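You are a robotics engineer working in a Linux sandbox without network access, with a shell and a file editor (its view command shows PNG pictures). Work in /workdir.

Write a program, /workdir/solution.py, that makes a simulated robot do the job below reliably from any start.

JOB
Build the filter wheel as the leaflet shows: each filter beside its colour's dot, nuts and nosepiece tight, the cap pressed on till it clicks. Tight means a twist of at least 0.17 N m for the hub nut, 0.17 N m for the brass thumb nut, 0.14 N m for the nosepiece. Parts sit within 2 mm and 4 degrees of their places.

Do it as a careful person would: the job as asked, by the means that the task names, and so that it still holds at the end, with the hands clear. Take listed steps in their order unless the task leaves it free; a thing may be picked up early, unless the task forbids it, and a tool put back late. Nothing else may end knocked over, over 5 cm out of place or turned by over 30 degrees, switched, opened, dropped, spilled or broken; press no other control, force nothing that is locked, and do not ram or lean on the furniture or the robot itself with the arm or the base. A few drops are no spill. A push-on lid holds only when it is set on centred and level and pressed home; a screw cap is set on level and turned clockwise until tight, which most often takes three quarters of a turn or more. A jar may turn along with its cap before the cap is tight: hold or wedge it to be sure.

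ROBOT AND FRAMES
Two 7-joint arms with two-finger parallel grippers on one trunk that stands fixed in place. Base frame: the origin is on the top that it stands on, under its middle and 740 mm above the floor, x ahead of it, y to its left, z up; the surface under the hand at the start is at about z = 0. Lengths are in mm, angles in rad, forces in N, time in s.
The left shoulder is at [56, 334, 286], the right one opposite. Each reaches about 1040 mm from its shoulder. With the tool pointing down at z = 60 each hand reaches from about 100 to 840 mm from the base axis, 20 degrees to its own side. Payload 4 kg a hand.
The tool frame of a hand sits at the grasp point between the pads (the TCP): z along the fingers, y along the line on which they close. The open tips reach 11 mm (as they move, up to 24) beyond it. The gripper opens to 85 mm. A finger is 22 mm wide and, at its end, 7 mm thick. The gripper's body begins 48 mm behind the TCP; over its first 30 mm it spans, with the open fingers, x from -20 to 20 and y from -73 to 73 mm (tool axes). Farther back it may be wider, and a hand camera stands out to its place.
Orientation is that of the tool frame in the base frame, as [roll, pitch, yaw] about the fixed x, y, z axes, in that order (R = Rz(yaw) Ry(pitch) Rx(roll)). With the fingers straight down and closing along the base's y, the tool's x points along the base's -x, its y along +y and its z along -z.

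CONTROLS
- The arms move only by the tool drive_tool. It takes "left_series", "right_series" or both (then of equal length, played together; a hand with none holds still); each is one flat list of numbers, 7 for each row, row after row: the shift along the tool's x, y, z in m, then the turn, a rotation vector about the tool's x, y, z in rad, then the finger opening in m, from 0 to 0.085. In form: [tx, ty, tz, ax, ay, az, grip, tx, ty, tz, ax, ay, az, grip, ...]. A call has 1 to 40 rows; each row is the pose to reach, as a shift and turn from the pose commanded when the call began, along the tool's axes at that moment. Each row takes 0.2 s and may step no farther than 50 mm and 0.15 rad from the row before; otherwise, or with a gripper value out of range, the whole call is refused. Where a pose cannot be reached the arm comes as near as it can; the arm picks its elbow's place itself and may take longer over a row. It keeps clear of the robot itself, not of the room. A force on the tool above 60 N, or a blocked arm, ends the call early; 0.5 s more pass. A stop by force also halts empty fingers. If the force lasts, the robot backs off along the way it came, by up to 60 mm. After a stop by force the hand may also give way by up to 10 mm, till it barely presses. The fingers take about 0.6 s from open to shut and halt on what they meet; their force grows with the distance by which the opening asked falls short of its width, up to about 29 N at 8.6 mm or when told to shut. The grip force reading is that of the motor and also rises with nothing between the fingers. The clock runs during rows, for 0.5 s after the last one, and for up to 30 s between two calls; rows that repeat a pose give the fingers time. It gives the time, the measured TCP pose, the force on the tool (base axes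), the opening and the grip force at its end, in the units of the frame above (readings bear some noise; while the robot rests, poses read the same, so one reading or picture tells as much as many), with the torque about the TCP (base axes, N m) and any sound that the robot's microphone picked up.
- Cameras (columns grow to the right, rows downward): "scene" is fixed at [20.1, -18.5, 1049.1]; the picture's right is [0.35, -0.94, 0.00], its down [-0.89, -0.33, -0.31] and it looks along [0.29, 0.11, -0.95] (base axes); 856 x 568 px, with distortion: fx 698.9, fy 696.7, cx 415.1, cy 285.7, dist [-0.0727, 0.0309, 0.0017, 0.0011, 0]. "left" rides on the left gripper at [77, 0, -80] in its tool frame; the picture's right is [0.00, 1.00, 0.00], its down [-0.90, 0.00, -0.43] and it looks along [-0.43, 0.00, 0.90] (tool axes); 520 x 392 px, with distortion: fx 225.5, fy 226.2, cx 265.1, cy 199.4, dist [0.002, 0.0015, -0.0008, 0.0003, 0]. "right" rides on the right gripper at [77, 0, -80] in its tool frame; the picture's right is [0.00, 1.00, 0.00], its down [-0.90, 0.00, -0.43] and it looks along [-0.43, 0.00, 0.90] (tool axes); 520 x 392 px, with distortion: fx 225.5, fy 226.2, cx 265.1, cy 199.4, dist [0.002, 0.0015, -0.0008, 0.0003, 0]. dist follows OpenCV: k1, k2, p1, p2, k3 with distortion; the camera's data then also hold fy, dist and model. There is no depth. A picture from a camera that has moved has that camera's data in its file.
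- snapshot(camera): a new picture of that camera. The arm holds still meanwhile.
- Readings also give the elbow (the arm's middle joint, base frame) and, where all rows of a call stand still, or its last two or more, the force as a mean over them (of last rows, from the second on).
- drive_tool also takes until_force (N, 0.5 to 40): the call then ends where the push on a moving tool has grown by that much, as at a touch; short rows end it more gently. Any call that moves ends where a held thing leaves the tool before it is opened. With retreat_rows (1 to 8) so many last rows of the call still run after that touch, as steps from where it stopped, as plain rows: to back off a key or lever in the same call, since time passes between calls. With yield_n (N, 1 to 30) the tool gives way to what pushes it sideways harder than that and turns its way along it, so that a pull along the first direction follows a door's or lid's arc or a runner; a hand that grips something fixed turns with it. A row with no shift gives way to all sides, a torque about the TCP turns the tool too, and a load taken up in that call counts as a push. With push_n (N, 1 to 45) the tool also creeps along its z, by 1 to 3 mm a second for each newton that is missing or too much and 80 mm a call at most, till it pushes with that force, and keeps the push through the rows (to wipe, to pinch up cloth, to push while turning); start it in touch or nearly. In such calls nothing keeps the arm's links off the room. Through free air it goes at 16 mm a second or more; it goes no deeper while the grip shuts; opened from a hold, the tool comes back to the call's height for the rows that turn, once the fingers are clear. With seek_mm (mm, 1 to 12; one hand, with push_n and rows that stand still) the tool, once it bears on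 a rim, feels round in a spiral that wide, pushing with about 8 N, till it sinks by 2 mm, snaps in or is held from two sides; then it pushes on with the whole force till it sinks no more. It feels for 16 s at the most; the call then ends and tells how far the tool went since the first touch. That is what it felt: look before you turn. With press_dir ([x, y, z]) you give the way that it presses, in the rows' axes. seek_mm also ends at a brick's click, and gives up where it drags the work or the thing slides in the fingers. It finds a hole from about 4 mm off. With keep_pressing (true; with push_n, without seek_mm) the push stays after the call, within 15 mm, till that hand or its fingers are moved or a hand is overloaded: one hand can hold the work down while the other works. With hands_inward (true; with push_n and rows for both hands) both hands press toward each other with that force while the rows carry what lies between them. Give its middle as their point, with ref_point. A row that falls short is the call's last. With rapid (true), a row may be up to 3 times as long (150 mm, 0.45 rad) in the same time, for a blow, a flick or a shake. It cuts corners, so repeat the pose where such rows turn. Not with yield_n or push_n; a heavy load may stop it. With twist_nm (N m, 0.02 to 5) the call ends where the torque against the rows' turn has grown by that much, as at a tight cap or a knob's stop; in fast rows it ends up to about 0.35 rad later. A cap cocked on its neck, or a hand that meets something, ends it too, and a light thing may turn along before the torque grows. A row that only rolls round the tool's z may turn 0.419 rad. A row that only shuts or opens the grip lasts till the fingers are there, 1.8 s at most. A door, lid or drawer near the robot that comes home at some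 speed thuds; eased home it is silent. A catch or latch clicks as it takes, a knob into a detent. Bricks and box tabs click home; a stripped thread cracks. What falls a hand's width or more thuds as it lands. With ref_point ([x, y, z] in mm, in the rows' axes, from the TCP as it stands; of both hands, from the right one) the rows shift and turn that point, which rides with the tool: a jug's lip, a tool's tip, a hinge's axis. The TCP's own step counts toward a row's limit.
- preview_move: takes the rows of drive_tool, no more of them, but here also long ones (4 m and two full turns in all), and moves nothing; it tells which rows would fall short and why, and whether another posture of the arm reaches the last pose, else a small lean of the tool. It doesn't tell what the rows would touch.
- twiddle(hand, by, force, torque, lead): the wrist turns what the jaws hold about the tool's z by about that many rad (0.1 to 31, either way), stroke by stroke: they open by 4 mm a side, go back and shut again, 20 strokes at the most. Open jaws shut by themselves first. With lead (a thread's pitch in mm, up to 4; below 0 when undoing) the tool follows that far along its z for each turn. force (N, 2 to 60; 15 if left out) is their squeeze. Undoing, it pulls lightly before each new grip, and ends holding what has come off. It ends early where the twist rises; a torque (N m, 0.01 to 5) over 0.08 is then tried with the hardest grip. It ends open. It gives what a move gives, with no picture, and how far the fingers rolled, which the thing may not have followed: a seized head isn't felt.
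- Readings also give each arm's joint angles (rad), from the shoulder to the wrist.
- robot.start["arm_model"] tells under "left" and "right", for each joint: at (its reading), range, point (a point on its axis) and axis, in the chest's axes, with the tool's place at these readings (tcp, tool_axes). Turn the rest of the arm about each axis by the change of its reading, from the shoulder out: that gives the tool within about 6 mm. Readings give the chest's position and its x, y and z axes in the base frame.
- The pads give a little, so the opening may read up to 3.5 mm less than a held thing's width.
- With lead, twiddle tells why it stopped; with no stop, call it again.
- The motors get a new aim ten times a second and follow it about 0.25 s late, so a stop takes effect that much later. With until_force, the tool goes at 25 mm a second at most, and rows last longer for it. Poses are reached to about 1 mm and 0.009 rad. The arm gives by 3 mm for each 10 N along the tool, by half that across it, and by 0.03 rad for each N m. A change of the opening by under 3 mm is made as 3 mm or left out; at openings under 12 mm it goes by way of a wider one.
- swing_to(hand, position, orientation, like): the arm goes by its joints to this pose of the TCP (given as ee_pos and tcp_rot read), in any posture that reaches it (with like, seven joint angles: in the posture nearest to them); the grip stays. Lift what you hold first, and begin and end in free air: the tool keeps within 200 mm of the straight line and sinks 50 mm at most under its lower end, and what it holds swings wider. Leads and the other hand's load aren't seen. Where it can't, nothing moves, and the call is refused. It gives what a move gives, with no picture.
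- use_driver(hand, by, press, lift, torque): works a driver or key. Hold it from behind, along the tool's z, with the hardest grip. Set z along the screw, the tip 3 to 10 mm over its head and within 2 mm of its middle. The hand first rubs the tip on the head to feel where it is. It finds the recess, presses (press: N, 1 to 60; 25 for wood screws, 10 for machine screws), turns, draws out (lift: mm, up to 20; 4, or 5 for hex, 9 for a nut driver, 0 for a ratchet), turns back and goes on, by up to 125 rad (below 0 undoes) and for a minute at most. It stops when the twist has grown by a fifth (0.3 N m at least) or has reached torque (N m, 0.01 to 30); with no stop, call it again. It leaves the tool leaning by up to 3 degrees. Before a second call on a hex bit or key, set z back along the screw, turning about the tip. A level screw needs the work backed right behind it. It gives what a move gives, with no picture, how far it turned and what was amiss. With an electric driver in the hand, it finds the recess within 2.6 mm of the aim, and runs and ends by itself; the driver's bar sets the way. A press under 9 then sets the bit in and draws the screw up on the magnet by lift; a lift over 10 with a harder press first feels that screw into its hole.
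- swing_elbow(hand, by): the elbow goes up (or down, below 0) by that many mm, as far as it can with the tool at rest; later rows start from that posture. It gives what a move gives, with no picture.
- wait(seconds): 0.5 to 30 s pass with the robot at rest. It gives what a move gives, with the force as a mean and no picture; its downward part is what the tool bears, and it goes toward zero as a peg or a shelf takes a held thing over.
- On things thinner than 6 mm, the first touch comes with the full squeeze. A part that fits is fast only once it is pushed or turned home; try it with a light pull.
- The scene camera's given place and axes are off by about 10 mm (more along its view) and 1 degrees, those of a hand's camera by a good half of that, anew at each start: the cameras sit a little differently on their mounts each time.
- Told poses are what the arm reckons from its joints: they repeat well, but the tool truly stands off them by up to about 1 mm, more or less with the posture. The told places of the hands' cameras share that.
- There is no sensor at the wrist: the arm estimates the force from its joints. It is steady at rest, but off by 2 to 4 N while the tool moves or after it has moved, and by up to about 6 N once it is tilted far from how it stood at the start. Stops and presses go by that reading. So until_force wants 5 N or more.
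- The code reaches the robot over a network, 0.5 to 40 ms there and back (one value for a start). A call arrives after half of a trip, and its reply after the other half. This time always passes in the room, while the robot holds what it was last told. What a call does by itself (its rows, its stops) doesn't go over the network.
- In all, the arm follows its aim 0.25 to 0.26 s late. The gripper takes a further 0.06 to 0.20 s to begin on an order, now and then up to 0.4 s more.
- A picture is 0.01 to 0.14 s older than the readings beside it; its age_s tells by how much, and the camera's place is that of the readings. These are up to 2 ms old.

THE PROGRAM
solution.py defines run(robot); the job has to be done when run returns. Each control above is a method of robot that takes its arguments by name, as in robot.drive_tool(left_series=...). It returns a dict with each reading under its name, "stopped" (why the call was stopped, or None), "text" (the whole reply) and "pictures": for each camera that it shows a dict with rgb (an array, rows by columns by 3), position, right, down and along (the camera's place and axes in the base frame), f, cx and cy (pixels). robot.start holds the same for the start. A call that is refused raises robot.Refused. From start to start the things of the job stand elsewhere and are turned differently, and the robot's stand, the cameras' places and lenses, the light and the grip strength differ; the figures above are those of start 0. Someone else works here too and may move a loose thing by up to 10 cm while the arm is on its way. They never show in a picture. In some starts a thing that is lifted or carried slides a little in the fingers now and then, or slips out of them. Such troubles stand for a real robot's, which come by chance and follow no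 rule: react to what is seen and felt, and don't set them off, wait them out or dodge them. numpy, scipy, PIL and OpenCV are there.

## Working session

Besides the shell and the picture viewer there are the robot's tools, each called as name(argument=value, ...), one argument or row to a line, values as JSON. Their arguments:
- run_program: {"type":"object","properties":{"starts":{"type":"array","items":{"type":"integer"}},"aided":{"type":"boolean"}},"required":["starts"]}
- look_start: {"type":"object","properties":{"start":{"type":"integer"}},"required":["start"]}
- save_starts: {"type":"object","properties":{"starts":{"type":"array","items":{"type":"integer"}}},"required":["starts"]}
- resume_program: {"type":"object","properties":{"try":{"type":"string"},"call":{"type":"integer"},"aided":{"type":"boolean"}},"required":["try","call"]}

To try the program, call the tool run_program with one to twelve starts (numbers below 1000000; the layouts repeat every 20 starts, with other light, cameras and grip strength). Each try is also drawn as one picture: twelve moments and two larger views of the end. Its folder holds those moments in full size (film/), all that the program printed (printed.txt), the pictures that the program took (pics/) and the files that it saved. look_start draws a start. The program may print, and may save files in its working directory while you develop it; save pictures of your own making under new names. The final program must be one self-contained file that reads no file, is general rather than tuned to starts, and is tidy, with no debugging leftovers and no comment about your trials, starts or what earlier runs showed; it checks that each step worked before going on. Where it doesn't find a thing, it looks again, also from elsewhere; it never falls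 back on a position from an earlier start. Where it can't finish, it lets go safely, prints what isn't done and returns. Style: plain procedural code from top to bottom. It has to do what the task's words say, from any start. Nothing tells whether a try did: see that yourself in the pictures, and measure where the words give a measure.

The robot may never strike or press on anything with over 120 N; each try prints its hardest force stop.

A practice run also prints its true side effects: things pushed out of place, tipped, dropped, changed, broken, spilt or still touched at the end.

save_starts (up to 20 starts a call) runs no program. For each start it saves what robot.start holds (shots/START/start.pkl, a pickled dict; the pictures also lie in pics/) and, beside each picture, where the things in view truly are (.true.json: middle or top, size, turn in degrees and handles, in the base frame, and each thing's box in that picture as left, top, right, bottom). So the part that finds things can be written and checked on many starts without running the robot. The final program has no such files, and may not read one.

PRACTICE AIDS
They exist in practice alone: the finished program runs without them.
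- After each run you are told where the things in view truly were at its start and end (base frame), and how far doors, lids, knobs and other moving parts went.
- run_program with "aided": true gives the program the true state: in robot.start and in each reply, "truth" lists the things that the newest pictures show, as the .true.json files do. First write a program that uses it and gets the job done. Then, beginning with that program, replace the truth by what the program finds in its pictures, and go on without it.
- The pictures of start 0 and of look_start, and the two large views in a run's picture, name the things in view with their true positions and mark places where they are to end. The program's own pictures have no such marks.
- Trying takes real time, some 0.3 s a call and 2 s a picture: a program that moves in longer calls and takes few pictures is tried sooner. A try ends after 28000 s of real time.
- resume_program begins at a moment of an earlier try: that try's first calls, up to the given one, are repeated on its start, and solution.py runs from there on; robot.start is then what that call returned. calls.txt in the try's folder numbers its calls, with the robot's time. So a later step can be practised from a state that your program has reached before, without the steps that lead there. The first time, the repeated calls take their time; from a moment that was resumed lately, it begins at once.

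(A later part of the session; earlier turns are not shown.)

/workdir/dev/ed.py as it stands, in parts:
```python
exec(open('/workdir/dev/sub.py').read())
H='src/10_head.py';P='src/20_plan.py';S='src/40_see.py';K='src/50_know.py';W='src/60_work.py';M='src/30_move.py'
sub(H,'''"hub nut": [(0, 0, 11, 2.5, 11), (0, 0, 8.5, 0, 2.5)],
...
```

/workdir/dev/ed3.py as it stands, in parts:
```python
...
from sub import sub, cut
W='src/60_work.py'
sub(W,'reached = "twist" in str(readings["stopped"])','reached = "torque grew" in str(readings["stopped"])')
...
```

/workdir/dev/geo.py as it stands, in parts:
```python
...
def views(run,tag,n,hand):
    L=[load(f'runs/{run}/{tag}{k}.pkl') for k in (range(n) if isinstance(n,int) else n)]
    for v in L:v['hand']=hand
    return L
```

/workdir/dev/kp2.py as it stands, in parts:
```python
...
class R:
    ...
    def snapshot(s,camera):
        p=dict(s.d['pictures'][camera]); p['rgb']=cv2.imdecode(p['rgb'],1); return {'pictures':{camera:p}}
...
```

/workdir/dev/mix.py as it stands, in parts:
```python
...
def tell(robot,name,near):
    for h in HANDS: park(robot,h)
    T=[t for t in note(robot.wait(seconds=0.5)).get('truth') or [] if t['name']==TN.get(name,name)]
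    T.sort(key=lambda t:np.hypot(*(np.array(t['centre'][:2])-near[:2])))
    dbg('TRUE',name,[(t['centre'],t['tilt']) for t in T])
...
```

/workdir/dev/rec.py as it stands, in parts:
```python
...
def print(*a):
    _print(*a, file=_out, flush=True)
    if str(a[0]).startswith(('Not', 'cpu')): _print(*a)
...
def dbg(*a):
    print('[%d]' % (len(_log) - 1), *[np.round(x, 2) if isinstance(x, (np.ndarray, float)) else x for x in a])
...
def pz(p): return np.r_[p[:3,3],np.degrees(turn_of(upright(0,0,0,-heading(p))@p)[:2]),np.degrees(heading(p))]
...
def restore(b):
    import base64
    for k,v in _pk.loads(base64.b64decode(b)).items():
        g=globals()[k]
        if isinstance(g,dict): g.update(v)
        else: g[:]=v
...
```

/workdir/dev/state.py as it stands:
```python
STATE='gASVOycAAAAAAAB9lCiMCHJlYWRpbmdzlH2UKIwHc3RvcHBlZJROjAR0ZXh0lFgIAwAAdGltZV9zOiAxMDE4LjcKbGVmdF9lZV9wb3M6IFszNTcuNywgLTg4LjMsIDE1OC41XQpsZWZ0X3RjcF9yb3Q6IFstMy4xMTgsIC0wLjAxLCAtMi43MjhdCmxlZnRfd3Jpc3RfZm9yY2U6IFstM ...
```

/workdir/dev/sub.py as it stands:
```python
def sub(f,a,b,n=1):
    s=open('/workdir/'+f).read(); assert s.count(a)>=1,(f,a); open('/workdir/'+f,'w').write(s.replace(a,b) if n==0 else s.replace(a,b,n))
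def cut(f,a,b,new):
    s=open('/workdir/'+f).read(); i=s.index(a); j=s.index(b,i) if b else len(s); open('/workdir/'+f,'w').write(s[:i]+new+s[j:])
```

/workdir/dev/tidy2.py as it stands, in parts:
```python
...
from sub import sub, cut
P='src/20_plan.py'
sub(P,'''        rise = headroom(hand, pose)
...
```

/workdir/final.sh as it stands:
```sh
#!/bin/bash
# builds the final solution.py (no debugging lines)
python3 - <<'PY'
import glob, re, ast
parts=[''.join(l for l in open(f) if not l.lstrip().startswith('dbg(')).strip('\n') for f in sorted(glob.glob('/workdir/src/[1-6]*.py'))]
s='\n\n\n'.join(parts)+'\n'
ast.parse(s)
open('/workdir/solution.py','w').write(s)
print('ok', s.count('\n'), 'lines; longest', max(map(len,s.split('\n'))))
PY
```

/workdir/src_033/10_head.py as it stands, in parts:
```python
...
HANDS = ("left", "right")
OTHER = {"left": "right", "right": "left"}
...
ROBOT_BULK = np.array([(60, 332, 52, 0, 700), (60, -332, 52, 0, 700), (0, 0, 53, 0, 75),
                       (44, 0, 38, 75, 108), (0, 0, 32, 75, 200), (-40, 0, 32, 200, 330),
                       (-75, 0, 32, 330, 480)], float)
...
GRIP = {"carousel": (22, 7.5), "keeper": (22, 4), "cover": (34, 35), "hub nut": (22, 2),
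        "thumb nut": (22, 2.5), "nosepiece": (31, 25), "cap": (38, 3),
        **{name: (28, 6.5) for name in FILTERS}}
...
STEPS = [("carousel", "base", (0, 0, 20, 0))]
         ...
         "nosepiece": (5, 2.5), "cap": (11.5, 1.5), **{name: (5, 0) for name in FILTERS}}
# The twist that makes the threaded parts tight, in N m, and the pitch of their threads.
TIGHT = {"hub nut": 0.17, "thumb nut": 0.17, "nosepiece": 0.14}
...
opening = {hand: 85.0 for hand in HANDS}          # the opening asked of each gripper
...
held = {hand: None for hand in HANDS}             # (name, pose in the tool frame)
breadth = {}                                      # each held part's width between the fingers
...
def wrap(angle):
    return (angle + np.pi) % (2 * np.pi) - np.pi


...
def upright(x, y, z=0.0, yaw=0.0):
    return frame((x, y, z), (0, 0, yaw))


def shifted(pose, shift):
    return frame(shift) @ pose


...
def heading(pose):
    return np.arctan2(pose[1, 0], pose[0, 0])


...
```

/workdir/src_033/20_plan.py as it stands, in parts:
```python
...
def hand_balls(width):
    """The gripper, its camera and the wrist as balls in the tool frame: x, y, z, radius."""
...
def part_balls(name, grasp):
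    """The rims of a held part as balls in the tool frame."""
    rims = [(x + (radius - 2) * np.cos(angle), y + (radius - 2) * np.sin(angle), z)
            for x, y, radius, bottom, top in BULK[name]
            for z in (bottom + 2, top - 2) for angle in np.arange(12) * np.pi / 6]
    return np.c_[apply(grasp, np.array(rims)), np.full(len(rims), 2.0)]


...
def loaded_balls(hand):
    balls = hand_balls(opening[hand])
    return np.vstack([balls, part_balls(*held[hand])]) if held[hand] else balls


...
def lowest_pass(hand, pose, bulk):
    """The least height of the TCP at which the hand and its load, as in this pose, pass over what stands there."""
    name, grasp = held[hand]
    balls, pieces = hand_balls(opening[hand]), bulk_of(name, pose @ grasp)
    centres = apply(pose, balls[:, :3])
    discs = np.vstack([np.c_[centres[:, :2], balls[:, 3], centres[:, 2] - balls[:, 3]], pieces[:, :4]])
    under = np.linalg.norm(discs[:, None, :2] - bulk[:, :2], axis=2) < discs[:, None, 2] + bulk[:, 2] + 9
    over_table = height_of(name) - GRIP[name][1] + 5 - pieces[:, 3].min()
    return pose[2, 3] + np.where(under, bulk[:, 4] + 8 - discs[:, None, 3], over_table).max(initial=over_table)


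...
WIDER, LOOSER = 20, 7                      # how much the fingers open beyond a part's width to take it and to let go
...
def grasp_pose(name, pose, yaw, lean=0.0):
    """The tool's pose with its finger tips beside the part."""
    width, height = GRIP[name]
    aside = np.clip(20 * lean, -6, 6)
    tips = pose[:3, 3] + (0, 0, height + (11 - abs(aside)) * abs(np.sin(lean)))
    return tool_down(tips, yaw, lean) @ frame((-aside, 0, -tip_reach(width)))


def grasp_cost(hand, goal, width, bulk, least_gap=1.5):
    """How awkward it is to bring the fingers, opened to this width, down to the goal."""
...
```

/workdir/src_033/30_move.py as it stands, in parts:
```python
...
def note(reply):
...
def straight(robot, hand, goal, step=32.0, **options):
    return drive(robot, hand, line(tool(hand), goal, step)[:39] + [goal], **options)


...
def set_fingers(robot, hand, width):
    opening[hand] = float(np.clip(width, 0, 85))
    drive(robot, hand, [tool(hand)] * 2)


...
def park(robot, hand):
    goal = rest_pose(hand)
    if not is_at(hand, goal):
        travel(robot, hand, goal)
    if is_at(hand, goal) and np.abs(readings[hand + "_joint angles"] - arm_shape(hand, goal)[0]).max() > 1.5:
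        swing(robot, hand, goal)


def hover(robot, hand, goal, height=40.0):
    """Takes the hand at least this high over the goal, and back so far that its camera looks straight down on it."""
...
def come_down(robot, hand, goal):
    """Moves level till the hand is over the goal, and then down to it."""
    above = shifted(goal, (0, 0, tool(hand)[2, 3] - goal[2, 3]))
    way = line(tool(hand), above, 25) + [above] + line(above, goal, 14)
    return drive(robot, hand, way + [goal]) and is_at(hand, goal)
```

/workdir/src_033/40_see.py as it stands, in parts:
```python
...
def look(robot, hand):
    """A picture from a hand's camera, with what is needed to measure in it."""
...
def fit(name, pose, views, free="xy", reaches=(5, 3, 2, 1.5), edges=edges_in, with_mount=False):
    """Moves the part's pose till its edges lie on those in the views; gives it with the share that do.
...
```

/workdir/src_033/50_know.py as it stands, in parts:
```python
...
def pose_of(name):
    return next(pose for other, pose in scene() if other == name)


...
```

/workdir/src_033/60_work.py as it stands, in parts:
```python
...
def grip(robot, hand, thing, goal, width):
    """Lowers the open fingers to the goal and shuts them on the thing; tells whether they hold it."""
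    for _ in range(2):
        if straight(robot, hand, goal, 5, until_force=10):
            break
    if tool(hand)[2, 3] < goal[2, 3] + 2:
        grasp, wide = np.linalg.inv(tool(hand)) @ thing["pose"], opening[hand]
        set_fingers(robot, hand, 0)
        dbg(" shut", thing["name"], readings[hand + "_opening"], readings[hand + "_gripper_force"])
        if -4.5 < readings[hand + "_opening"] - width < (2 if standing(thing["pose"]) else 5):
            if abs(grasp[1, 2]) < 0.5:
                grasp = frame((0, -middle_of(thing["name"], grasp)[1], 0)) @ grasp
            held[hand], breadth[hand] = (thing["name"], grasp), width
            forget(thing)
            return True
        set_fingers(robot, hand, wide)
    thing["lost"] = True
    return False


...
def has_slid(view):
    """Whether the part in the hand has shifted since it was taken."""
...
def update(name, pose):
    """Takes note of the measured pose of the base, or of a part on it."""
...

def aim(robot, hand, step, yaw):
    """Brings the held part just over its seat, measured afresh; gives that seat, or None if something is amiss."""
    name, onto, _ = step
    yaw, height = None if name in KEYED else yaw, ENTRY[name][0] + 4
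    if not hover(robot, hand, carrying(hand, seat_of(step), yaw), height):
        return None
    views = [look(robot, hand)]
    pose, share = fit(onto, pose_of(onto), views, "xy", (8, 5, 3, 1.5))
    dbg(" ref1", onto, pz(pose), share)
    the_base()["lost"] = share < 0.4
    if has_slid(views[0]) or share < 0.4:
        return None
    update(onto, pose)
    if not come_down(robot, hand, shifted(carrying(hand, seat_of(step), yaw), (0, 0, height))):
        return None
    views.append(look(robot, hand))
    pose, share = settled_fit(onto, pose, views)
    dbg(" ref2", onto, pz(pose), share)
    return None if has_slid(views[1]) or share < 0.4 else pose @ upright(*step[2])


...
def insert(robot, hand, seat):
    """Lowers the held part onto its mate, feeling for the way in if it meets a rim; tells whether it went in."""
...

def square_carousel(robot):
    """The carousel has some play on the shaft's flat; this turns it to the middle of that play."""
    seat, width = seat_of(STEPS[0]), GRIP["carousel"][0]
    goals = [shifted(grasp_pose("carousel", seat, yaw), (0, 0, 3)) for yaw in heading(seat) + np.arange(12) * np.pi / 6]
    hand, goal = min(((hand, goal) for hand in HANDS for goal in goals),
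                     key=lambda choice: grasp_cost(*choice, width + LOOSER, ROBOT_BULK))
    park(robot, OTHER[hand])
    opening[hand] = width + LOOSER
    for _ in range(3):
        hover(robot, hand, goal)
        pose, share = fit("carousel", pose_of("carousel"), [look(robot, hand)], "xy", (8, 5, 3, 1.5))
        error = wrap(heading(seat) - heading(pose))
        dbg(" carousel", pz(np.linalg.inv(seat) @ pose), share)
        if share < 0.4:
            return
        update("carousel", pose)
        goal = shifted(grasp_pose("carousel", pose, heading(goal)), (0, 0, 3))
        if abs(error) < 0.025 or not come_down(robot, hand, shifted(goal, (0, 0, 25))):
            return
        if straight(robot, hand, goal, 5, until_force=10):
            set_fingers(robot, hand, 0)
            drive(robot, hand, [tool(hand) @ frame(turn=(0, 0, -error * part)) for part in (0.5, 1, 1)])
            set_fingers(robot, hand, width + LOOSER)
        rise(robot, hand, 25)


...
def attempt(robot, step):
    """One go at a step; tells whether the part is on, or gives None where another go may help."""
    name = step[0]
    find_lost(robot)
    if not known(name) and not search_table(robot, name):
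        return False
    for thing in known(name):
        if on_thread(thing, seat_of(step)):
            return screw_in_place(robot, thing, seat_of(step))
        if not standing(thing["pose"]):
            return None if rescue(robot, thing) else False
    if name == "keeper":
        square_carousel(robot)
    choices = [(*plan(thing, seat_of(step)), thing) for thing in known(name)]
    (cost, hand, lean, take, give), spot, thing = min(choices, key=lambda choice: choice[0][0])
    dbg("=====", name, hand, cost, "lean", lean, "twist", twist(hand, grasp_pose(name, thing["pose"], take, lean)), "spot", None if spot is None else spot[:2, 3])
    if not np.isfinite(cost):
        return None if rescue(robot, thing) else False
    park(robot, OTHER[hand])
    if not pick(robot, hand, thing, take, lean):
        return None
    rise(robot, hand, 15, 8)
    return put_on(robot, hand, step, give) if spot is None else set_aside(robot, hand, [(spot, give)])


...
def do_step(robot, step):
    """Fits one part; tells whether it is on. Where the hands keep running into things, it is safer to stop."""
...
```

```bash
cd /workdir; python3 - <<'E'
import sys; sys.path.insert(0,'dev')
from sub import sub, cut
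f='src/60_work.py'
sub(f,'''def aim(robot, hand, step, yaw):''','''def squaring_turn(name, views):
    """Measures a disc on the shaft; gives the turn that would square it with the base, or 0 if the views don't tell."""
    base, base_share = fit("base", pose_of("base"), views, "xy", (8, 5, 3, 1.5))
    disc, disc_share = fit(name, pose_of(name), views, "xy", (8, 5, 3, 1.5))
    dbg(" disc", name, pz(np.linalg.inv(base) @ disc), base_share, disc_share)
    if base_share < 0.4 or disc_share < 0.12:
        return 0
    update("base", base)
    update(name, disc)
    return wrap(heading(base) - heading(disc))


def aim(robot, hand, step, yaw):''')
sub(f,'''    return None if has_slid(views[1]) or share < 0.4 else pose @ upright(*step[2])
''','''    if has_slid(views[1]) or share < 0.4 or name == "hub nut" and abs(squaring_turn("keeper", views)) > 0.045:
        return None
    return pose @ upright(*step[2])
''')
cut(f,'def square_carousel(robot):','        if straight(robot, hand, goal, 5, until_force=10):\n            set_fingers(robot, hand, 0)\n            drive','''def square(robot, name):
    """A disc has some play on the shaft's flat; this turns it to the middle of that play."""
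    width, yaws = GRIP[name][0], heading(pose_of("base")) + np.arange(12) * np.pi / 6
    goals = [shifted(grasp_pose(name, pose_of(name), yaw), (0, 0, 3)) for yaw in yaws]
    hand, goal = min(((hand, goal) for hand in HANDS for goal in goals),
                     key=lambda choice: grasp_cost(*choice, width + LOOSER, ROBOT_BULK))
    park(robot, OTHER[hand])
    opening[hand] = width + LOOSER
    for _ in range(3):
        hover(robot, hand, goal)
        error = squaring_turn(name, [look(robot, hand)])
        goal = shifted(grasp_pose(name, pose_of(name), heading(goal)), (0, 0, 3))
        if abs(error) < 0.025 or not come_down(robot, hand, shifted(goal, (0, 0, 25))):
            return
''')
sub(f,'''    if name == "keeper":
        square_carousel(robot)
''','''    if name in DISC_UNDER:
        square(robot, DISC_UNDER[name])
''')
sub('src/10_head.py','''# The twist that makes''','''# The parts after which a disc on the shaft can no longer be turned.
DISC_UNDER = {"keeper": "carousel", "hub nut": "keeper"}
# The twist that makes''')
E
grep -n -A24 "^def square(" src/60_work.py
python3 dev/st.py 035_start144 255 > /tmp/state.py
cat > /tmp/res.py <<'E'
def run(robot):
    restore(STATE); note(robot.start)
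    print('done', do_step(robot, STEPS[8]))
    t={x['name']:x['yaw'] for x in robot.snapshot(camera='scene').get('truth',[])}
    print(t)
E
./mk.sh src/[1-6]*.py /tmp/state.py /tmp/res.py dev/rec.py
```

```text
330:def square(robot, name):
331-    """A disc has some play on the shaft's flat; this turns it to the middle of that play."""
332-    width, yaws = GRIP[name][0], heading(pose_of("base")) + np.arange(12) * np.pi / 6
333-    goals = [shifted(grasp_pose(name, pose_of(name), yaw), (0, 0, 3)) for yaw in yaws]
334-    hand, goal = min(((hand, goal) for hand in HANDS for goal in goals),
335-                     key=lambda choice: grasp_cost(*choice, width + LOOSER, ROBOT_BULK))
336-    park(robot, OTHER[hand])
337-    opening[hand] = width + LOOSER
338-    for _ in range(3):
339-        hover(robot, hand, goal)
340-        error = squaring_turn(name, [look(robot, hand)])
341-        goal = shifted(grasp_pose(name, pose_of(name), heading(goal)), (0, 0, 3))
342-        if abs(error) < 0.025 or not come_down(robot, hand, shifted(goal, (0, 0, 25))):
343-            return
344-        if straight(robot, hand, goal, 5, until_force=10):
345-            set_fingers(robot, hand, 0)
346-            drive(robot, hand, [tool(hand) @ frame(turn=(0, 0, -error * part)) for part in (0.5, 1, 1)])
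347-            set_fingers(robot, hand, width + LOOSER)
348-        rise(robot, hand, 25)
349-
350-
351-def fasten(robot, hand, name, seat):
352-    """Brings the held part home on its mate; tells whether it is on, or gives None where another go may help."""
353-    if name in TIGHT:
354-        home = screw_home(robot, hand, seat)
ok 1851 lines
```

resume_program(
  try="035_start144",
  call=255,
  aided=true,
)

```text
start 144: the program ran to its end; ended at 776 s after 86 calls; force stops 0; side effects: none; picture: runs/036_start144/film.png
truly, at the start (base frame, mm): drive base middle [274.0, -99.0, 31.0], turned -46.0 degrees; filter carousel middle [502.0, 328.0, 9.0], turned -85.0 degrees; red filter middle [267.0, 138.0, 8.0], turned -17.0 degrees; orange filter middle [346.0, 41.0, 8.0], turned -175.0 degrees; yellow filter middle [321.0, 322.0, 8.0], turned -122.0 degrees; green filter middle [389.0, 148.0, 8.0], turned -73.0 degrees; blue filter middle [91.0, 224.0, 8.0], turned 57.0 degrees; purple filter middle [349.0, 247.0, 8.0], turned 41.0 degrees; black keeper plate middle [186.0, -345.0, 7.0], turned -3.0 degrees; red wheel cover middle [466.0, -187.0, 24.0], turned -86.0 degrees; hub nut middle [230.0, -247.0, 6.0], turned -94.0 degrees; brass thumb nut middle [347.0, -241.0, 6.0], turned 43.0 degrees; brass thumb nut middle [338.0, -289.0, 6.0], turned -76.0 degrees; nosepiece middle [381.0, 383.0, 20.0], turned -66.0 degrees; yellow dust cap middle [641.0, -319.0, 7.0], turned 177.0 degrees; filter wheel leaflet middle [659.0, 0.0, 133.0], turned -90.0 degrees
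truly, at the end (base frame, mm): drive base middle [273.0, -98.0, 31.0], turned -46.0 degrees; filter carousel middle [273.0, -99.0, 29.0], turned -46.0 degrees; red filter middle [244.0, -126.0, 29.0], turned -32.0 degrees; orange filter middle [283.0, -137.0, 29.0], turned 154.0 degrees; yellow filter middle [311.0, -110.0, 29.0], turned 130.0 degrees; green filter middle [302.0, -71.0, 29.0], turned -88.0 degrees; blue filter middle [263.0, -60.0, 29.0], turned 131.0 degrees; purple filter middle [235.0, -88.0, 29.0], turned -6.0 degrees; black keeper plate middle [274.0, -98.0, 44.0], turned -46.0 degrees; red wheel cover middle [466.0, -187.0, 24.0], turned -86.0 degrees; hub nut middle [273.0, -98.0, 56.0], turned -85.0 degrees; brass thumb nut middle [347.0, -241.0, 6.0], turned 43.0 degrees; brass thumb nut middle [338.0, -289.0, 6.0], turned -76.0 degrees; nosepiece middle [381.0, 383.0, 20.0], turned -66.0 degrees; yellow dust cap middle [641.0, -319.0, 7.0], turned 177.0 degrees; filter wheel leaflet middle [659.0, 0.0, 133.0], turned -90.0 degrees
cpu 2.3
```

```bash
cd /workdir; cut -c1-200 runs/036_start144/debug.txt | head -60
```

```text
[0] state kept
[0] None
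[4]  disc keeper [-0.35 -0.06 37.85  0.    0.    0.08] 0.94 0.33
[4] ===== hub nut left 3.06 lean 0.0 twist -0.02 spot None
[7]  look1 [ 230.73 -246.1     0.      0.      0.      0.  ] 0.83
[9]    z hub nut [ 230.64 -246.13    0.02] 0.0
[9]  look2 [ 230.63 -246.12    0.01    0.      0.      0.  ] 0.76
[11]  shut hub nut 21.6 41.7
[15]  ref1 base [274.25 -97.76   0.     0.     0.   -45.57] 0.94
[15]    in hand [-0.11 -0.79 -0.   -0.   -0.    0.  ] 0.66 21.6
[17]    z base [274.23 -97.74  -0.92] 0.0
[17]  ref2 base [274.21 -97.77  -0.46   0.     0.   -45.58] 0.96
[17]    in hand [ 0.02 -0.35 -0.    0.   -0.   -0.  ] 0.68 21.6
[17]  disc keeper [ 0.28  0.55 37.85  0.    0.   -6.74] 0.96 0.27
[17]  AMISS
   #19 drive_tool t=497.9 stopped in row 9 (left hand): force
[19]  set down [370.16 -19.8    0.11  -0.1   -0.08  26.41] 0.09
[24]  disc keeper [ 0.1   0.23 37.85  0.    0.   -7.97] 0.94 0.43
[32]  disc keeper [-0.03  0.42 37.85  0.    0.   -0.29] 0.94 0.35
[32] ===== hub nut right 1.63 lean 0.0 twist -0.07 spot None
[34]  look1 [370.17 -19.22   0.     0.     0.    26.41] 0.9
[36]    z hub nut [370.06 -19.23  -0.93] 0.0
[36]  look2 [370.21 -19.07  -0.47   0.     0.    26.41] 0.85
[38]  shut hub nut 21.6 41.7
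[42]  ref1 base [274.4  -97.99   0.     0.     0.   -45.8 ] 0.94
[42]    in hand [-0.14 -0.13  0.    0.   -0.   -0.  ] 0.72 21.6
[44]    z base [274.45 -97.92  -0.15] 0.0
[44]  ref2 base [274.44 -97.92  -0.08   0.     0.   -45.79] 0.96
[44]    in hand [-0.17 -0.1  -0.   -0.    0.   -0.  ] 0.66 21.6
[44]  disc keeper [-0.04  0.19 37.85  0.    0.   -0.12] 0.96 0.51
[45]    lined up 1 [-0.32 -0.14 12.11 -0.14 -0.15 75.07]
   #46 drive_tool t=536.8 stopped in row 8 (right hand): force
[46]  down 0 [-0.32  0.14  5.81 -0.14 -0.15 75.07] [-0.1, -0.3, 1.4]
   #47 twiddle t=562.4 fingers rolled: 6.283 | strokes: 3
[48]  ran down 6.28 False 4.96 Y-62.0/-46.0
   #49 twiddle t=592.4 fingers rolled: 6.283 | strokes: 3
[50]  ran down 6.28 False 4.11 Y-62.0/-46.0
   #51 twiddle t=622.2 fingers rolled: 6.283 | strokes: 3
[52]  ran down 6.28 False 3.26 Y-62.0/-46.0
   #53 twiddle t=652.0 fingers rolled: 6.283 | strokes: 3
[54]  ran down 6.28 False 2.41 Y-61.0/-46.0
   #55 twiddle t=681.8 fingers rolled: 6.283 | strokes: 3
[56]  ran down 6.28 False 1.56 Y-62.0/-46.0
   #57 twiddle t=720.1 fingers rolled: 5.603 | strokes: 4 | stopped: the twist at the wrist rose to the torque asked for
[58]  ran down 5.6 True 0.8 Y-54.0/-46.0
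   #59 twiddle t=736.4 fingers rolled: 0.0 | strokes: 2 | stopped: the twist at the wrist rose to the torque asked for
[60]  ran down 0.0 True 0.8 Y-56.0/-46.0
   #63 drive_tool t=744.9 stopped in row 12 (right hand): the torque grew by the amount asked; the commanded pose is now the measured one
[63]    stroke 0.28 stopped in row 12 (right hand): the torque grew by the amount asked; the commanded pose is now the measured one Y-75.0/-46.0 42.3
[65]    after Y-78.0/-46.0
   #68 drive_tool t=752.9 stopped in row 7 (right hand): the torque grew by the amount asked; the commanded pose is now the measured one
[68]    stroke 0.28 stopped in row 7 (right hand): the torque grew by the amount asked; the commanded pose is now the measured one Y-78.0/-46.0 41.6
[70]    after Y-81.0/-46.0
   #73 drive_tool t=761.2 stopped in row 9 (right hand): the torque grew by the amount asked; the commanded pose is now the measured one
[73]    stroke 0.28 stopped in row 9 (right hand): the torque grew by the amount asked; the commanded pose is now the measured one Y-81.0/-46.0 41.8
[75]    after Y-83.0/-46.0
   #78 drive_tool t=770.1 stopped in row 12 (right hand): the torque grew by the amount asked; the commanded pose is now the measured one
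[78]    stroke 0.28 stopped in row 12 (right hand): the torque grew by the amount asked; the commanded pose is now the measured one Y-84.0/-46.0 42.0
[80]    after Y-85.0/-46.0
[85]  placed hub nut [-0.68  0.26  0.35  0.    0.    0.  ] 0.89
```

```bash
cd /workdir; python3 - <<'E'
import sys; sys.path.insert(0,'dev')
from sub import sub, cut
f='src/20_plan.py'
sub(f,'''    balls = hand_balls(opening[hand])
    return np.vstack([balls, part_balls(*held[hand])]) if held[hand] else balls
''','''    if not held[hand]:
        return hand_balls(opening[hand])
    return np.vstack([hand_balls(breadth[hand]), part_balls(*held[hand])])
''')
sub(f,'balls, pieces = hand_balls(opening[hand]), bulk_of','balls, pieces = hand_balls(breadth[hand]), bulk_of')
E
./mk.sh src/[1-6]*.py /tmp/state.py /tmp/res.py dev/rec.py
```

```text
ok 1852 lines
```

resume_program(
  try="035_start144",
  call=255,
  aided=true,
)

```text
start 144: the program ran to its end; ended at 723 s after 59 calls; force stops 0; side effects: none; picture: runs/037_start144/film.png
truly, at the start (base frame, mm): drive base middle [274.0, -99.0, 31.0], turned -46.0 degrees; filter carousel middle [502.0, 328.0, 9.0], turned -85.0 degrees; red filter middle [267.0, 138.0, 8.0], turned -17.0 degrees; orange filter middle [346.0, 41.0, 8.0], turned -175.0 degrees; yellow filter middle [321.0, 322.0, 8.0], turned -122.0 degrees; green filter middle [389.0, 148.0, 8.0], turned -73.0 degrees; blue filter middle [91.0, 224.0, 8.0], turned 57.0 degrees; purple filter middle [349.0, 247.0, 8.0], turned 41.0 degrees; black keeper plate middle [186.0, -345.0, 7.0], turned -3.0 degrees; red wheel cover middle [466.0, -187.0, 24.0], turned -86.0 degrees; hub nut middle [230.0, -247.0, 6.0], turned -94.0 degrees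; brass thumb nut middle [347.0, -241.0, 6.0], turned 43.0 degrees; brass thumb nut middle [338.0, -289.0, 6.0], turned -76.0 degrees; nosepiece middle [381.0, 383.0, 20.0], turned -66.0 degrees; yellow dust cap middle [641.0, -319.0, 7.0], turned 177.0 degrees; filter wheel leaflet middle [659.0, 0.0, 133.0], turned -90.0 degrees
truly, at the end (base frame, mm): drive base middle [273.0, -99.0, 31.0], turned -46.0 degrees; filter carousel middle [273.0, -99.0, 29.0], turned -46.0 degrees; red filter middle [245.0, -127.0, 29.0], turned -32.0 degrees; orange filter middle [283.0, -138.0, 29.0], turned 154.0 degrees; yellow filter middle [311.0, -110.0, 29.0], turned 130.0 degrees; green filter middle [302.0, -71.0, 29.0], turned -88.0 degrees; blue filter middle [263.0, -60.0, 29.0], turned 131.0 degrees; purple filter middle [235.0, -88.0, 29.0], turned -6.0 degrees; black keeper plate middle [273.0, -98.0, 44.0], turned -46.0 degrees; red wheel cover middle [466.0, -187.0, 24.0], turned -86.0 degrees; hub nut middle [273.0, -99.0, 56.0], turned -92.0 degrees; brass thumb nut middle [347.0, -241.0, 6.0], turned 43.0 degrees; brass thumb nut middle [338.0, -289.0, 6.0], turned -76.0 degrees; nosepiece middle [381.0, 383.0, 20.0], turned -66.0 degrees; yellow dust cap middle [641.0, -319.0, 7.0], turned 177.0 degrees; filter wheel leaflet middle [659.0, 0.0, 133.0], turned -90.0 degrees
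cpu 1.2
```

```bash
cd /workdir; cut -c1-200 runs/037_start144/debug.txt | head -22
```

```text
[0] state kept
[0] None
[4]  disc keeper [-0.23 -0.09 37.85  0.    0.    0.  ] 0.94 0.36
[4] ===== hub nut left 3.05 lean 0.0 twist -0.02 spot None
[7]  look1 [ 230.47 -246.01    0.      0.      0.      0.  ] 0.72
[9]    z hub nut [ 230.42 -246.01    0.19] 0.0
[9]  look2 [ 230.41 -245.94    0.09    0.      0.      0.  ] 0.8
[11]  shut hub nut 21.6 41.6
[15]  ref1 base [273.91 -97.9    0.     0.     0.   -45.55] 0.94
[15]    in hand [ 0.05 -0.33 -0.   -0.    0.    0.  ] 0.68 21.6
[17]    z base [273.88 -97.9   -0.99] 0.0
[17]  ref2 base [273.85 -97.92  -0.49   0.     0.   -45.6 ] 0.96
[17]    in hand [ 0.04 -0.12  0.    0.   -0.    0.  ] 0.72 21.6
[17]  disc keeper [ 0.07  0.3  37.85  0.    0.    0.05] 0.96 0.28
[18]    lined up 1 [ 0.11  0.26 12.29 -0.25  0.06 60.09]
   #19 drive_tool t=494.5 stopped in row 8 (left hand): force
[19]  down 0 [-0.07 -0.1   6.89 -0.31  0.05 59.98] [1.0, -1.4, 1.0]
   #20 twiddle t=517.4 fingers rolled: 6.283 | strokes: 3
[21]  ran down 6.28 False 6.04 Y-77.0/-46.0
   #22 twiddle t=547.1 fingers rolled: 6.283 | strokes: 3
[23]  ran down 6.28 False 5.19 Y-76.0/-46.0
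   #24 twiddle t=576.8 fingers rolled: 6.283 | strokes: 3
```

```bash
cd /workdir; ./final.sh && python3 dev/lint.py; cp solution.py final_038.py; rm -rf src_038; cp -r src src_038; md5sum solution.py; diff final_033.py solution.py; grep -n "dbg\|truth\|open(" solution.py
```

```text
ok 1763 lines; longest 120
unused top ['run']
shadows in project {'square'}
undefined in lookup {'layer'}
37fcefdfe2d32b56a26d8e224f2a5096  solution.py
61a62,63
> # The parts after which a disc on the shaft can no longer be turned.
> DISC_UNDER = {"keeper": "carousel", "hub nut": "keeper"}
278,279c280,282
<     balls = hand_balls(opening[hand])
<     return np.vstack([balls, part_balls(*held[hand])]) if held[hand] else balls
---
>     if not held[hand]:
>         return hand_balls(opening[hand])
>     return np.vstack([hand_balls(breadth[hand]), part_balls(*held[hand])])
318c321
<     balls, pieces = hand_balls(opening[hand]), bulk_of(name, pose @ grasp)
---
>     balls, pieces = hand_balls(breadth[hand]), bulk_of(name, pose @ grasp)
1466a1470,1480
> def squaring_turn(name, views):
>     """Measures a disc on the shaft; gives the turn that would square it with the base, or 0 if the views don't tell."""
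>     base, base_share = fit("base", pose_of("base"), views, "xy", (8, 5, 3, 1.5))
>     disc, disc_share = fit(name, pose_of(name), views, "xy", (8, 5, 3, 1.5))
>     if base_share < 0.4 or disc_share < 0.12:
>         return 0
>     update("base", base)
>     update(name, disc)
>     return wrap(heading(base) - heading(disc))
> 
> 
1483c1497,1499
<     return None if has_slid(views[1]) or share < 0.4 else pose @ upright(*step[2])
---
>     if has_slid(views[1]) or share < 0.4 or name == "hub nut" and abs(squaring_turn("keeper", views)) > 0.045:
>         return None
>     return pose @ upright(*step[2])
1595,1598c1611,1614
< def square_carousel(robot):
<     """The carousel has some play on the shaft's flat; this turns it to the middle of that play."""
<     seat, width = seat_of(STEPS[0]), GRIP["carousel"][0]
<     goals = [shifted(grasp_pose("carousel", seat, yaw), (0, 0, 3)) for yaw in heading(seat) + np.arange(12) * np.pi / 6]
---
> def square(robot, name):
>     """A disc has some play on the shaft's flat; this turns it to the middle of that play."""
>     width, yaws = GRIP[name][0], heading(pose_of("base")) + np.arange(12) * np.pi / 6
>     goals = [shifted(grasp_pose(name, pose_of(name), yaw), (0, 0, 3)) for yaw in yaws]
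1605,1610c1621,1622
<         pose, share = fit("carousel", pose_of("carousel"), [look(robot, hand)], "xy", (8, 5, 3, 1.5))
<         error = wrap(heading(seat) - heading(pose))
<         if share < 0.4:
<             return
<         update("carousel", pose)
<         goal = shifted(grasp_pose("carousel", pose, heading(goal)), (0, 0, 3))
---
>         error = squaring_turn(name, [look(robot, hand)])
>         goal = shifted(grasp_pose(name, pose_of(name), heading(goal)), (0, 0, 3))
1678,1679c1690,1691
<     if name == "keeper":
<         square_carousel(robot)
---
>     if name in DISC_UNDER:
>         square(robot, DISC_UNDER[name])
```

run_program(
  starts=[145,146,147,148,149,150,151,152,153,154],
)

```text
start 145: the program ran to its end; ended at 1556 s after 540 calls; force stops 0; side effects: none; picture: runs/038_start145/film.png
truly, at the start (base frame, mm): drive base middle [217.0, -100.0, 31.0], turned -114.0 degrees; filter carousel middle [449.0, 51.0, 9.0], turned 169.0 degrees; red filter middle [222.0, 94.0, 8.0], turned 72.0 degrees; orange filter middle [277.0, 53.0, 8.0], turned -166.0 degrees; yellow filter middle [291.0, 107.0, 8.0], turned 139.0 degrees; green filter middle [349.0, 21.0, 8.0], turned 72.0 degrees; blue filter middle [142.0, 242.0, 8.0], turned -5.0 degrees; purple filter middle [263.0, 181.0, 8.0], turned -18.0 degrees; black keeper plate middle [209.0, -283.0, 7.0], turned 100.0 degrees; red wheel cover middle [431.0, -179.0, 24.0], turned 139.0 degrees; hub nut middle [320.0, -384.0, 6.0], turned 105.0 degrees; brass thumb nut middle [448.0, -331.0, 6.0], turned 134.0 degrees; brass thumb nut middle [382.0, -360.0, 6.0], turned -104.0 degrees; nosepiece middle [480.0, 171.0, 20.0], turned 118.0 degrees; yellow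 dust cap middle [548.0, -396.0, 7.0], turned -121.0 degrees; filter wheel leaflet middle [655.0, -112.0, 133.0], turned -90.0 degrees
truly, at the end (base frame, mm): drive base middle [215.0, -100.0, 31.0], turned -114.0 degrees; red filter middle [179.0, -84.0, 29.0], turned 47.0 degrees; black keeper plate middle [215.0, -100.0, 44.0], turned -114.0 degrees; red wheel cover middle [216.0, -100.0, 42.0], turned -114.0 degrees; brass thumb nut middle [244.0, -34.0, 52.0], turned -155.0 degrees; brass thumb nut middle [187.0, -166.0, 52.0], turned -140.0 degrees; nosepiece middle [179.0, -84.0, 67.0], turned 109.0 degrees; yellow dust cap middle [179.0, -84.0, 83.0], turned -101.0 degrees
The filter wheel is built.

start 146: the program ran to its end; ended at 1909 s after 695 calls; force stops 0; side effects: none; picture: runs/038_start146/film.png
truly, at the start (base frame, mm): drive base middle [258.0, -47.0, 31.0], turned 173.0 degrees; filter carousel middle [451.0, 11.0, 9.0], turned 44.0 degrees; red filter middle [112.0, 152.0, 8.0], turned -76.0 degrees; orange filter middle [343.0, 124.0, 8.0], turned -84.0 degrees; yellow filter middle [407.0, 218.0, 8.0], turned 75.0 degrees; green filter middle [224.0, 204.0, 8.0], turned -84.0 degrees; blue filter middle [236.0, 345.0, 8.0], turned 43.0 degrees; purple filter middle [257.0, 73.0, 8.0], turned -96.0 degrees; black keeper plate middle [288.0, -205.0, 7.0], turned 96.0 degrees; red wheel cover middle [464.0, -192.0, 24.0], turned -91.0 degrees; hub nut middle [133.0, -271.0, 6.0], turned -115.0 degrees; brass thumb nut middle [318.0, -307.0, 6.0], turned -53.0 degrees; brass thumb nut middle [423.0, -369.0, 6.0], turned -55.0 degrees; nosepiece middle [469.0, 262.0, 20.0], turned 114.0 degrees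; yellow dust cap middle [487.0, -328.0, 7.0], turned 159.0 degrees; filter wheel leaflet middle [659.0, 0.0, 133.0], turned -90.0 degrees
truly, at the end (base frame, mm): drive base middle [257.0, -47.0, 31.0], turned 173.0 degrees; red filter middle [261.0, -8.0, 29.0], turned -98.0 degrees; black keeper plate middle [257.0, -47.0, 44.0], turned 173.0 degrees; red wheel cover middle [256.0, -48.0, 42.0], turned 173.0 degrees; brass thumb nut middle [185.0, -39.0, 52.0], turned -106.0 degrees; brass thumb nut middle [328.0, -56.0, 52.0], turned -59.0 degrees; nosepiece middle [261.0, -8.0, 67.0], turned 63.0 degrees; yellow dust cap middle [261.0, -8.0, 83.0], turned 152.0 degrees
The filter wheel is built.

start 147: the program ran to its end; ended at 1445 s after 524 calls; force stops 0; side effects: none; picture: runs/038_start147/film.png
truly, at the start (base frame, mm): drive base middle [414.0, -10.0, 31.0], turned -94.0 degrees; filter carousel middle [462.0, 191.0, 9.0], turned -69.0 degrees; red filter middle [237.0, 83.0, 8.0], turned 126.0 degrees; orange filter middle [304.0, 92.0, 8.0], turned -106.0 degrees; yellow filter middle [366.0, 307.0, 8.0], turned -113.0 degrees; green filter middle [320.0, 150.0, 8.0], turned -71.0 degrees; blue filter middle [194.0, 277.0, 8.0], turned 159.0 degrees; purple filter middle [174.0, 160.0, 8.0], turned 137.0 degrees; black keeper plate middle [83.0, -148.0, 7.0], turned 76.0 degrees; red wheel cover middle [480.0, -239.0, 24.0], turned -91.0 degrees; hub nut middle [325.0, -317.0, 6.0], turned 101.0 degrees; brass thumb nut middle [346.0, -222.0, 6.0], turned -76.0 degrees; brass thumb nut middle [302.0, -399.0, 6.0], turned 69.0 degrees; nosepiece middle [537.0, 377.0, 20.0], turned -138.0 degrees; yellow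 dust cap middle [409.0, -366.0, 7.0], turned 21.0 degrees; filter wheel leaflet middle [659.0, 0.0, 133.0], turned -90.0 degrees
truly, at the end (base frame, mm): drive base middle [413.0, -10.0, 31.0], turned -95.0 degrees; red filter middle [373.0, -6.0, 29.0], turned 106.0 degrees; black keeper plate middle [413.0, -10.0, 44.0], turned -95.0 degrees; red wheel cover middle [414.0, -10.0, 42.0], turned -95.0 degrees; brass thumb nut middle [407.0, -82.0, 52.0], turned -49.0 degrees; brass thumb nut middle [419.0, 62.0, 52.0], turned 152.0 degrees; nosepiece middle [374.0, -6.0, 67.0], turned 142.0 degrees; yellow dust cap middle [374.0, -6.0, 83.0], turned 61.0 degrees
The filter wheel is built.

start 148: the program ran to its end; ended at 1976 s after 729 calls; force stops 0; side effects: none; picture: runs/038_start148/film.png
truly, at the start (base frame, mm): drive base middle [370.0, 55.0, 31.0], turned -159.0 degrees; filter carousel middle [413.0, 272.0, 9.0], turned -17.0 degrees; red filter middle [97.0, 244.0, 8.0], turned 44.0 degrees; orange filter middle [183.0, 145.0, 8.0], turned -29.0 degrees; yellow filter middle [251.0, 357.0, 8.0], turned 98.0 degrees; green filter middle [181.0, 196.0, 8.0], turned -101.0 degrees; blue filter middle [143.0, 321.0, 8.0], turned 93.0 degrees; purple filter middle [240.0, 271.0, 8.0], turned -3.0 degrees; black keeper plate middle [169.0, -13.0, 7.0], turned 59.0 degrees; red wheel cover middle [415.0, -148.0, 24.0], turned 105.0 degrees; hub nut middle [267.0, -149.0, 6.0], turned -69.0 degrees; brass thumb nut middle [195.0, -200.0, 6.0], turned -110.0 degrees; brass thumb nut middle [225.0, -307.0, 6.0], turned -114.0 degrees; nosepiece middle [309.0, 467.0, 20.0], turned -123.0 degrees; yellow dust cap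 middle [367.0, -320.0, 7.0], turned -176.0 degrees; filter wheel leaflet middle [609.0, 50.0, 133.0], turned -90.0 degrees
truly, at the end (base frame, mm): drive base middle [370.0, 56.0, 31.0], turned -159.0 degrees; red filter middle [356.0, 93.0, 29.0], turned 111.0 degrees; black keeper plate middle [370.0, 56.0, 44.0], turned -159.0 degrees; red wheel cover middle [370.0, 56.0, 42.0], turned -160.0 degrees; brass thumb nut middle [302.0, 31.0, 52.0], turned -94.0 degrees; brass thumb nut middle [437.0, 81.0, 52.0], turned -22.0 degrees; nosepiece middle [356.0, 94.0, 67.0], turned 138.0 degrees; yellow dust cap middle [356.0, 94.0, 83.0], turned -126.0 degrees
The filter wheel is built.

start 149: the program ran to its end; ended at 1662 s after 587 calls; force stops 0; side effects: none; picture: runs/038_start149/film.png
truly, at the start (base frame, mm): drive base middle [270.0, -42.0, 31.0], turned -90.0 degrees; filter carousel middle [366.0, 198.0, 9.0], turned 73.0 degrees; red filter middle [52.0, 170.0, 8.0], turned 103.0 degrees; orange filter middle [155.0, 34.0, 8.0], turned 158.0 degrees; yellow filter middle [179.0, 177.0, 8.0], turned -103.0 degrees; green filter middle [174.0, 96.0, 8.0], turned 86.0 degrees; blue filter middle [228.0, 295.0, 8.0], turned 21.0 degrees; purple filter middle [318.0, 91.0, 8.0], turned 104.0 degrees; black keeper plate middle [104.0, -157.0, 7.0], turned -28.0 degrees; red wheel cover middle [372.0, -254.0, 24.0], turned -92.0 degrees; hub nut middle [206.0, -189.0, 6.0], turned 1.0 degrees; brass thumb nut middle [219.0, -253.0, 6.0], turned -125.0 degrees; brass thumb nut middle [263.0, -251.0, 6.0], turned -162.0 degrees; nosepiece middle [248.0, 367.0, 20.0], turned 110.0 degrees; yellow dust cap middle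 [420.0, -446.0, 7.0], turned 6.0 degrees; filter wheel leaflet middle [559.0, 0.0, 133.0], turned -90.0 degrees
truly, at the end (base frame, mm): drive base middle [269.0, -42.0, 31.0], turned -91.0 degrees; red wheel cover middle [269.0, -41.0, 42.0], turned -91.0 degrees; brass thumb nut middle [268.0, -114.0, 52.0], turned 112.0 degrees; brass thumb nut middle [270.0, 30.0, 52.0], turned 177.0 degrees; nosepiece middle [229.0, -41.0, 67.0], turned 4.0 degrees; yellow dust cap middle [229.0, -41.0, 83.0], turned 20.0 degrees
The filter wheel is built.

start 150: the program ran to its end; ended at 1594 s after 553 calls; force stops 0; side effects: none; picture: runs/038_start150/film.png
truly, at the start (base frame, mm): drive base middle [273.0, -24.0, 31.0], turned -173.0 degrees; filter carousel middle [450.0, 178.0, 9.0], turned -98.0 degrees; red filter middle [131.0, 177.0, 8.0], turned 74.0 degrees; orange filter middle [397.0, 10.0, 8.0], turned -77.0 degrees; yellow filter middle [375.0, 311.0, 8.0], turned -77.0 degrees; green filter middle [290.0, 165.0, 8.0], turned 25.0 degrees; blue filter middle [92.0, 224.0, 8.0], turned -179.0 degrees; purple filter middle [352.0, 160.0, 8.0], turned 60.0 degrees; black keeper plate middle [246.0, -229.0, 7.0], turned 36.0 degrees; red wheel cover middle [454.0, -178.0, 24.0], turned -95.0 degrees; hub nut middle [268.0, -385.0, 6.0], turned 1.0 degrees; brass thumb nut middle [192.0, -382.0, 6.0], turned -43.0 degrees; brass thumb nut middle [318.0, -345.0, 6.0], turned -63.0 degrees; nosepiece middle [468.0, 390.0, 20.0], turned 15.0 degrees; yellow dust cap middle [481.0, -330.0, 7.0], turned 66.0 degrees; filter wheel leaflet middle [659.0, 0.0, 133.0], turned -90.0 degrees
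truly, at the end (base frame, mm): drive base middle [273.0, -24.0, 31.0], turned -174.0 degrees; red filter middle [269.0, 17.0, 29.0], turned 50.0 degrees; black keeper plate middle [273.0, -24.0, 44.0], turned -174.0 degrees; red wheel cover middle [273.0, -23.0, 42.0], turned -174.0 degrees; brass thumb nut middle [344.0, -16.0, 52.0], turned 32.0 degrees; brass thumb nut middle [201.0, -32.0, 52.0], turned -126.0 degrees; nosepiece middle [269.0, 16.0, 67.0], turned -84.0 degrees; yellow dust cap middle [269.0, 16.0, 83.0], turned 73.0 degrees
The filter wheel is built.

start 151: the program ran to its end; ended at 1912 s after 703 calls; force stops 0; side effects: none; picture: runs/038_start151/film.png
truly, at the start (base frame, mm): drive base middle [223.0, 115.0, 31.0], turned 164.0 degrees; filter carousel middle [486.0, 529.0, 9.0], turned 7.0 degrees; red filter middle [451.0, 336.0, 8.0], turned -11.0 degrees; orange filter middle [458.0, 215.0, 8.0], turned 31.0 degrees; yellow filter middle [258.0, 327.0, 8.0], turned -135.0 degrees; green filter middle [261.0, 264.0, 8.0], turned -115.0 degrees; blue filter middle [318.0, 318.0, 8.0], turned -8.0 degrees; purple filter middle [520.0, 301.0, 8.0], turned 21.0 degrees; black keeper plate middle [308.0, -82.0, 7.0], turned -119.0 degrees; red wheel cover middle [471.0, 44.0, 24.0], turned 93.0 degrees; hub nut middle [126.0, -172.0, 6.0], turned -174.0 degrees; brass thumb nut middle [287.0, -252.0, 6.0], turned -166.0 degrees; brass thumb nut middle [424.0, -332.0, 6.0], turned -86.0 degrees; nosepiece middle [570.0, 388.0, 20.0], turned 131.0 degrees; yellow dust cap middle [450.0, -161.0, 7.0], turned 99.0 degrees; filter wheel leaflet middle [659.0, 100.0, 133.0], turned -90.0 degrees
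truly, at the end (base frame, mm): drive base middle [222.0, 116.0, 31.0], turned 164.0 degrees; red filter middle [234.0, 155.0, 29.0], turned -74.0 degrees; black keeper plate middle [223.0, 116.0, 44.0], turned 164.0 degrees; red wheel cover middle [223.0, 116.0, 42.0], turned 163.0 degrees; brass thumb nut middle [292.0, 96.0, 52.0], turned -115.0 degrees; brass thumb nut middle [153.0, 137.0, 52.0], turned -78.0 degrees; nosepiece middle [234.0, 154.0, 67.0], turned 13.0 degrees; yellow dust cap middle [234.0, 154.0, 83.0], turned 142.0 degrees
The filter wheel is built.

start 152: the program ran to its end; ended at 1476 s after 522 calls; force stops 0; side effects: none; picture: runs/038_start152/film.png
truly, at the start (base frame, mm): drive base middle [252.0, 10.0, 31.0], turned 64.0 degrees; filter carousel middle [460.0, 200.0, 9.0], turned -87.0 degrees; red filter middle [117.0, 133.0, 8.0], turned -9.0 degrees; orange filter middle [440.0, 59.0, 8.0], turned -28.0 degrees; yellow filter middle [469.0, 299.0, 8.0], turned 122.0 degrees; green filter middle [245.0, 180.0, 8.0], turned 71.0 degrees; blue filter middle [344.0, 327.0, 8.0], turned -85.0 degrees; purple filter middle [354.0, 147.0, 8.0], turned 68.0 degrees; black keeper plate middle [217.0, -201.0, 7.0], turned -142.0 degrees; red wheel cover middle [453.0, -211.0, 24.0], turned 87.0 degrees; hub nut middle [268.0, -348.0, 6.0], turned 13.0 degrees; brass thumb nut middle [381.0, -333.0, 6.0], turned -66.0 degrees; brass thumb nut middle [279.0, -409.0, 6.0], turned -101.0 degrees; nosepiece middle [386.0, 410.0, 20.0], turned 7.0 degrees; yellow dust cap middle [363.0, -441.0, 7.0], turned -66.0 degrees; filter wheel leaflet middle [655.0, -18.0, 133.0], turned -90.0 degrees
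truly, at the end (base frame, mm): drive base middle [252.0, 10.0, 31.0], turned 64.0 degrees; red filter middle [289.0, -8.0, 29.0], turned -20.0 degrees; black keeper plate middle [252.0, 10.0, 44.0], turned 64.0 degrees; red wheel cover middle [253.0, 10.0, 42.0], turned 64.0 degrees; brass thumb nut middle [284.0, 75.0, 52.0], turned -40.0 degrees; brass thumb nut middle [221.0, -55.0, 52.0], turned -37.0 degrees; nosepiece middle [288.0, -7.0, 67.0], turned -36.0 degrees; yellow dust cap middle [288.0, -7.0, 83.0], turned -47.0 degrees
The filter wheel is built.

start 153: the program ran to its end; ended at 1574 s after 587 calls; force stops 0; side effects: none; picture: runs/038_start153/film.png
truly, at the start (base frame, mm): drive base middle [337.0, 84.0, 31.0], turned -83.0 degrees; filter carousel middle [411.0, 313.0, 9.0], turned -70.0 degrees; red filter middle [160.0, 238.0, 8.0], turned 57.0 degrees; orange filter middle [210.0, 167.0, 8.0], turned -96.0 degrees; yellow filter middle [229.0, 425.0, 8.0], turned -133.0 degrees; green filter middle [299.0, 231.0, 8.0], turned -52.0 degrees; blue filter middle [165.0, 323.0, 8.0], turned 108.0 degrees; purple filter middle [274.0, 317.0, 8.0], turned -116.0 degrees; black keeper plate middle [165.0, 20.0, 7.0], turned 175.0 degrees; red wheel cover middle [392.0, -115.0, 24.0], turned -82.0 degrees; hub nut middle [238.0, -156.0, 6.0], turned -116.0 degrees; brass thumb nut middle [353.0, -235.0, 6.0], turned -116.0 degrees; brass thumb nut middle [460.0, -318.0, 6.0], turned 135.0 degrees; nosepiece middle [510.0, 429.0, 20.0], turned -70.0 degrees; yellow dust cap middle [451.0, -246.0, 7.0], turned -17.0 degrees; filter wheel leaflet middle [600.0, 34.0, 133.0], turned -89.0 degrees
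truly, at the end (base frame, mm): drive base middle [336.0, 84.0, 31.0], turned -84.0 degrees; red filter middle [296.0, 80.0, 29.0], turned 63.0 degrees; black keeper plate middle [336.0, 84.0, 44.0], turned -84.0 degrees; red wheel cover middle [336.0, 84.0, 42.0], turned -85.0 degrees; brass thumb nut middle [344.0, 12.0, 52.0], turned -95.0 degrees; brass thumb nut middle [329.0, 156.0, 52.0], turned 168.0 degrees; nosepiece middle [296.0, 80.0, 67.0], turned -93.0 degrees; yellow dust cap middle [296.0, 80.0, 83.0], turned 19.0 degrees
The filter wheel is built.

start 154: the program ran to its end; ended at 1701 s after 611 calls; force stops 0; side effects: none; picture: runs/038_start154/film.png
truly, at the start (base frame, mm): drive base middle [272.0, -86.0, 31.0], turned 47.0 degrees; filter carousel middle [444.0, 155.0, 9.0], turned -86.0 degrees; red filter middle [309.0, 116.0, 8.0], turned 167.0 degrees; orange filter middle [260.0, 110.0, 8.0], turned -14.0 degrees; yellow filter middle [402.0, 407.0, 8.0], turned 4.0 degrees; green filter middle [185.0, 200.0, 8.0], turned -39.0 degrees; blue filter middle [361.0, 296.0, 8.0], turned 47.0 degrees; purple filter middle [247.0, 166.0, 8.0], turned 104.0 degrees; black keeper plate middle [414.0, -477.0, 7.0], turned 177.0 degrees; red wheel cover middle [462.0, -220.0, 24.0], turned -93.0 degrees; hub nut middle [272.0, -239.0, 6.0], turned -117.0 degrees; brass thumb nut middle [313.0, -291.0, 6.0], turned 75.0 degrees; nosepiece middle [567.0, 337.0, 20.0], turned 136.0 degrees; yellow dust cap middle [475.0, -370.0, 7.0], turned -99.0 degrees; filter wheel leaflet middle [654.0, 15.0, 133.0], turned -89.0 degrees
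truly, at the end (base frame, mm): drive base middle [272.0, -85.0, 31.0], turned 47.0 degrees; red filter middle [302.0, -113.0, 29.0], turned 125.0 degrees; black keeper plate middle [272.0, -85.0, 44.0], turned 46.0 degrees; red wheel cover middle [272.0, -85.0, 42.0], turned 47.0 degrees; brass thumb nut middle [321.0, -33.0, 52.0], turned 46.0 degrees; brass thumb nut middle [223.0, -138.0, 52.0], turned -92.0 degrees; nosepiece middle [301.0, -112.0, 67.0], turned 33.0 degrees; yellow dust cap middle [301.0, -112.0, 83.0], turned -53.0 degrees
The filter wheel is built.
```

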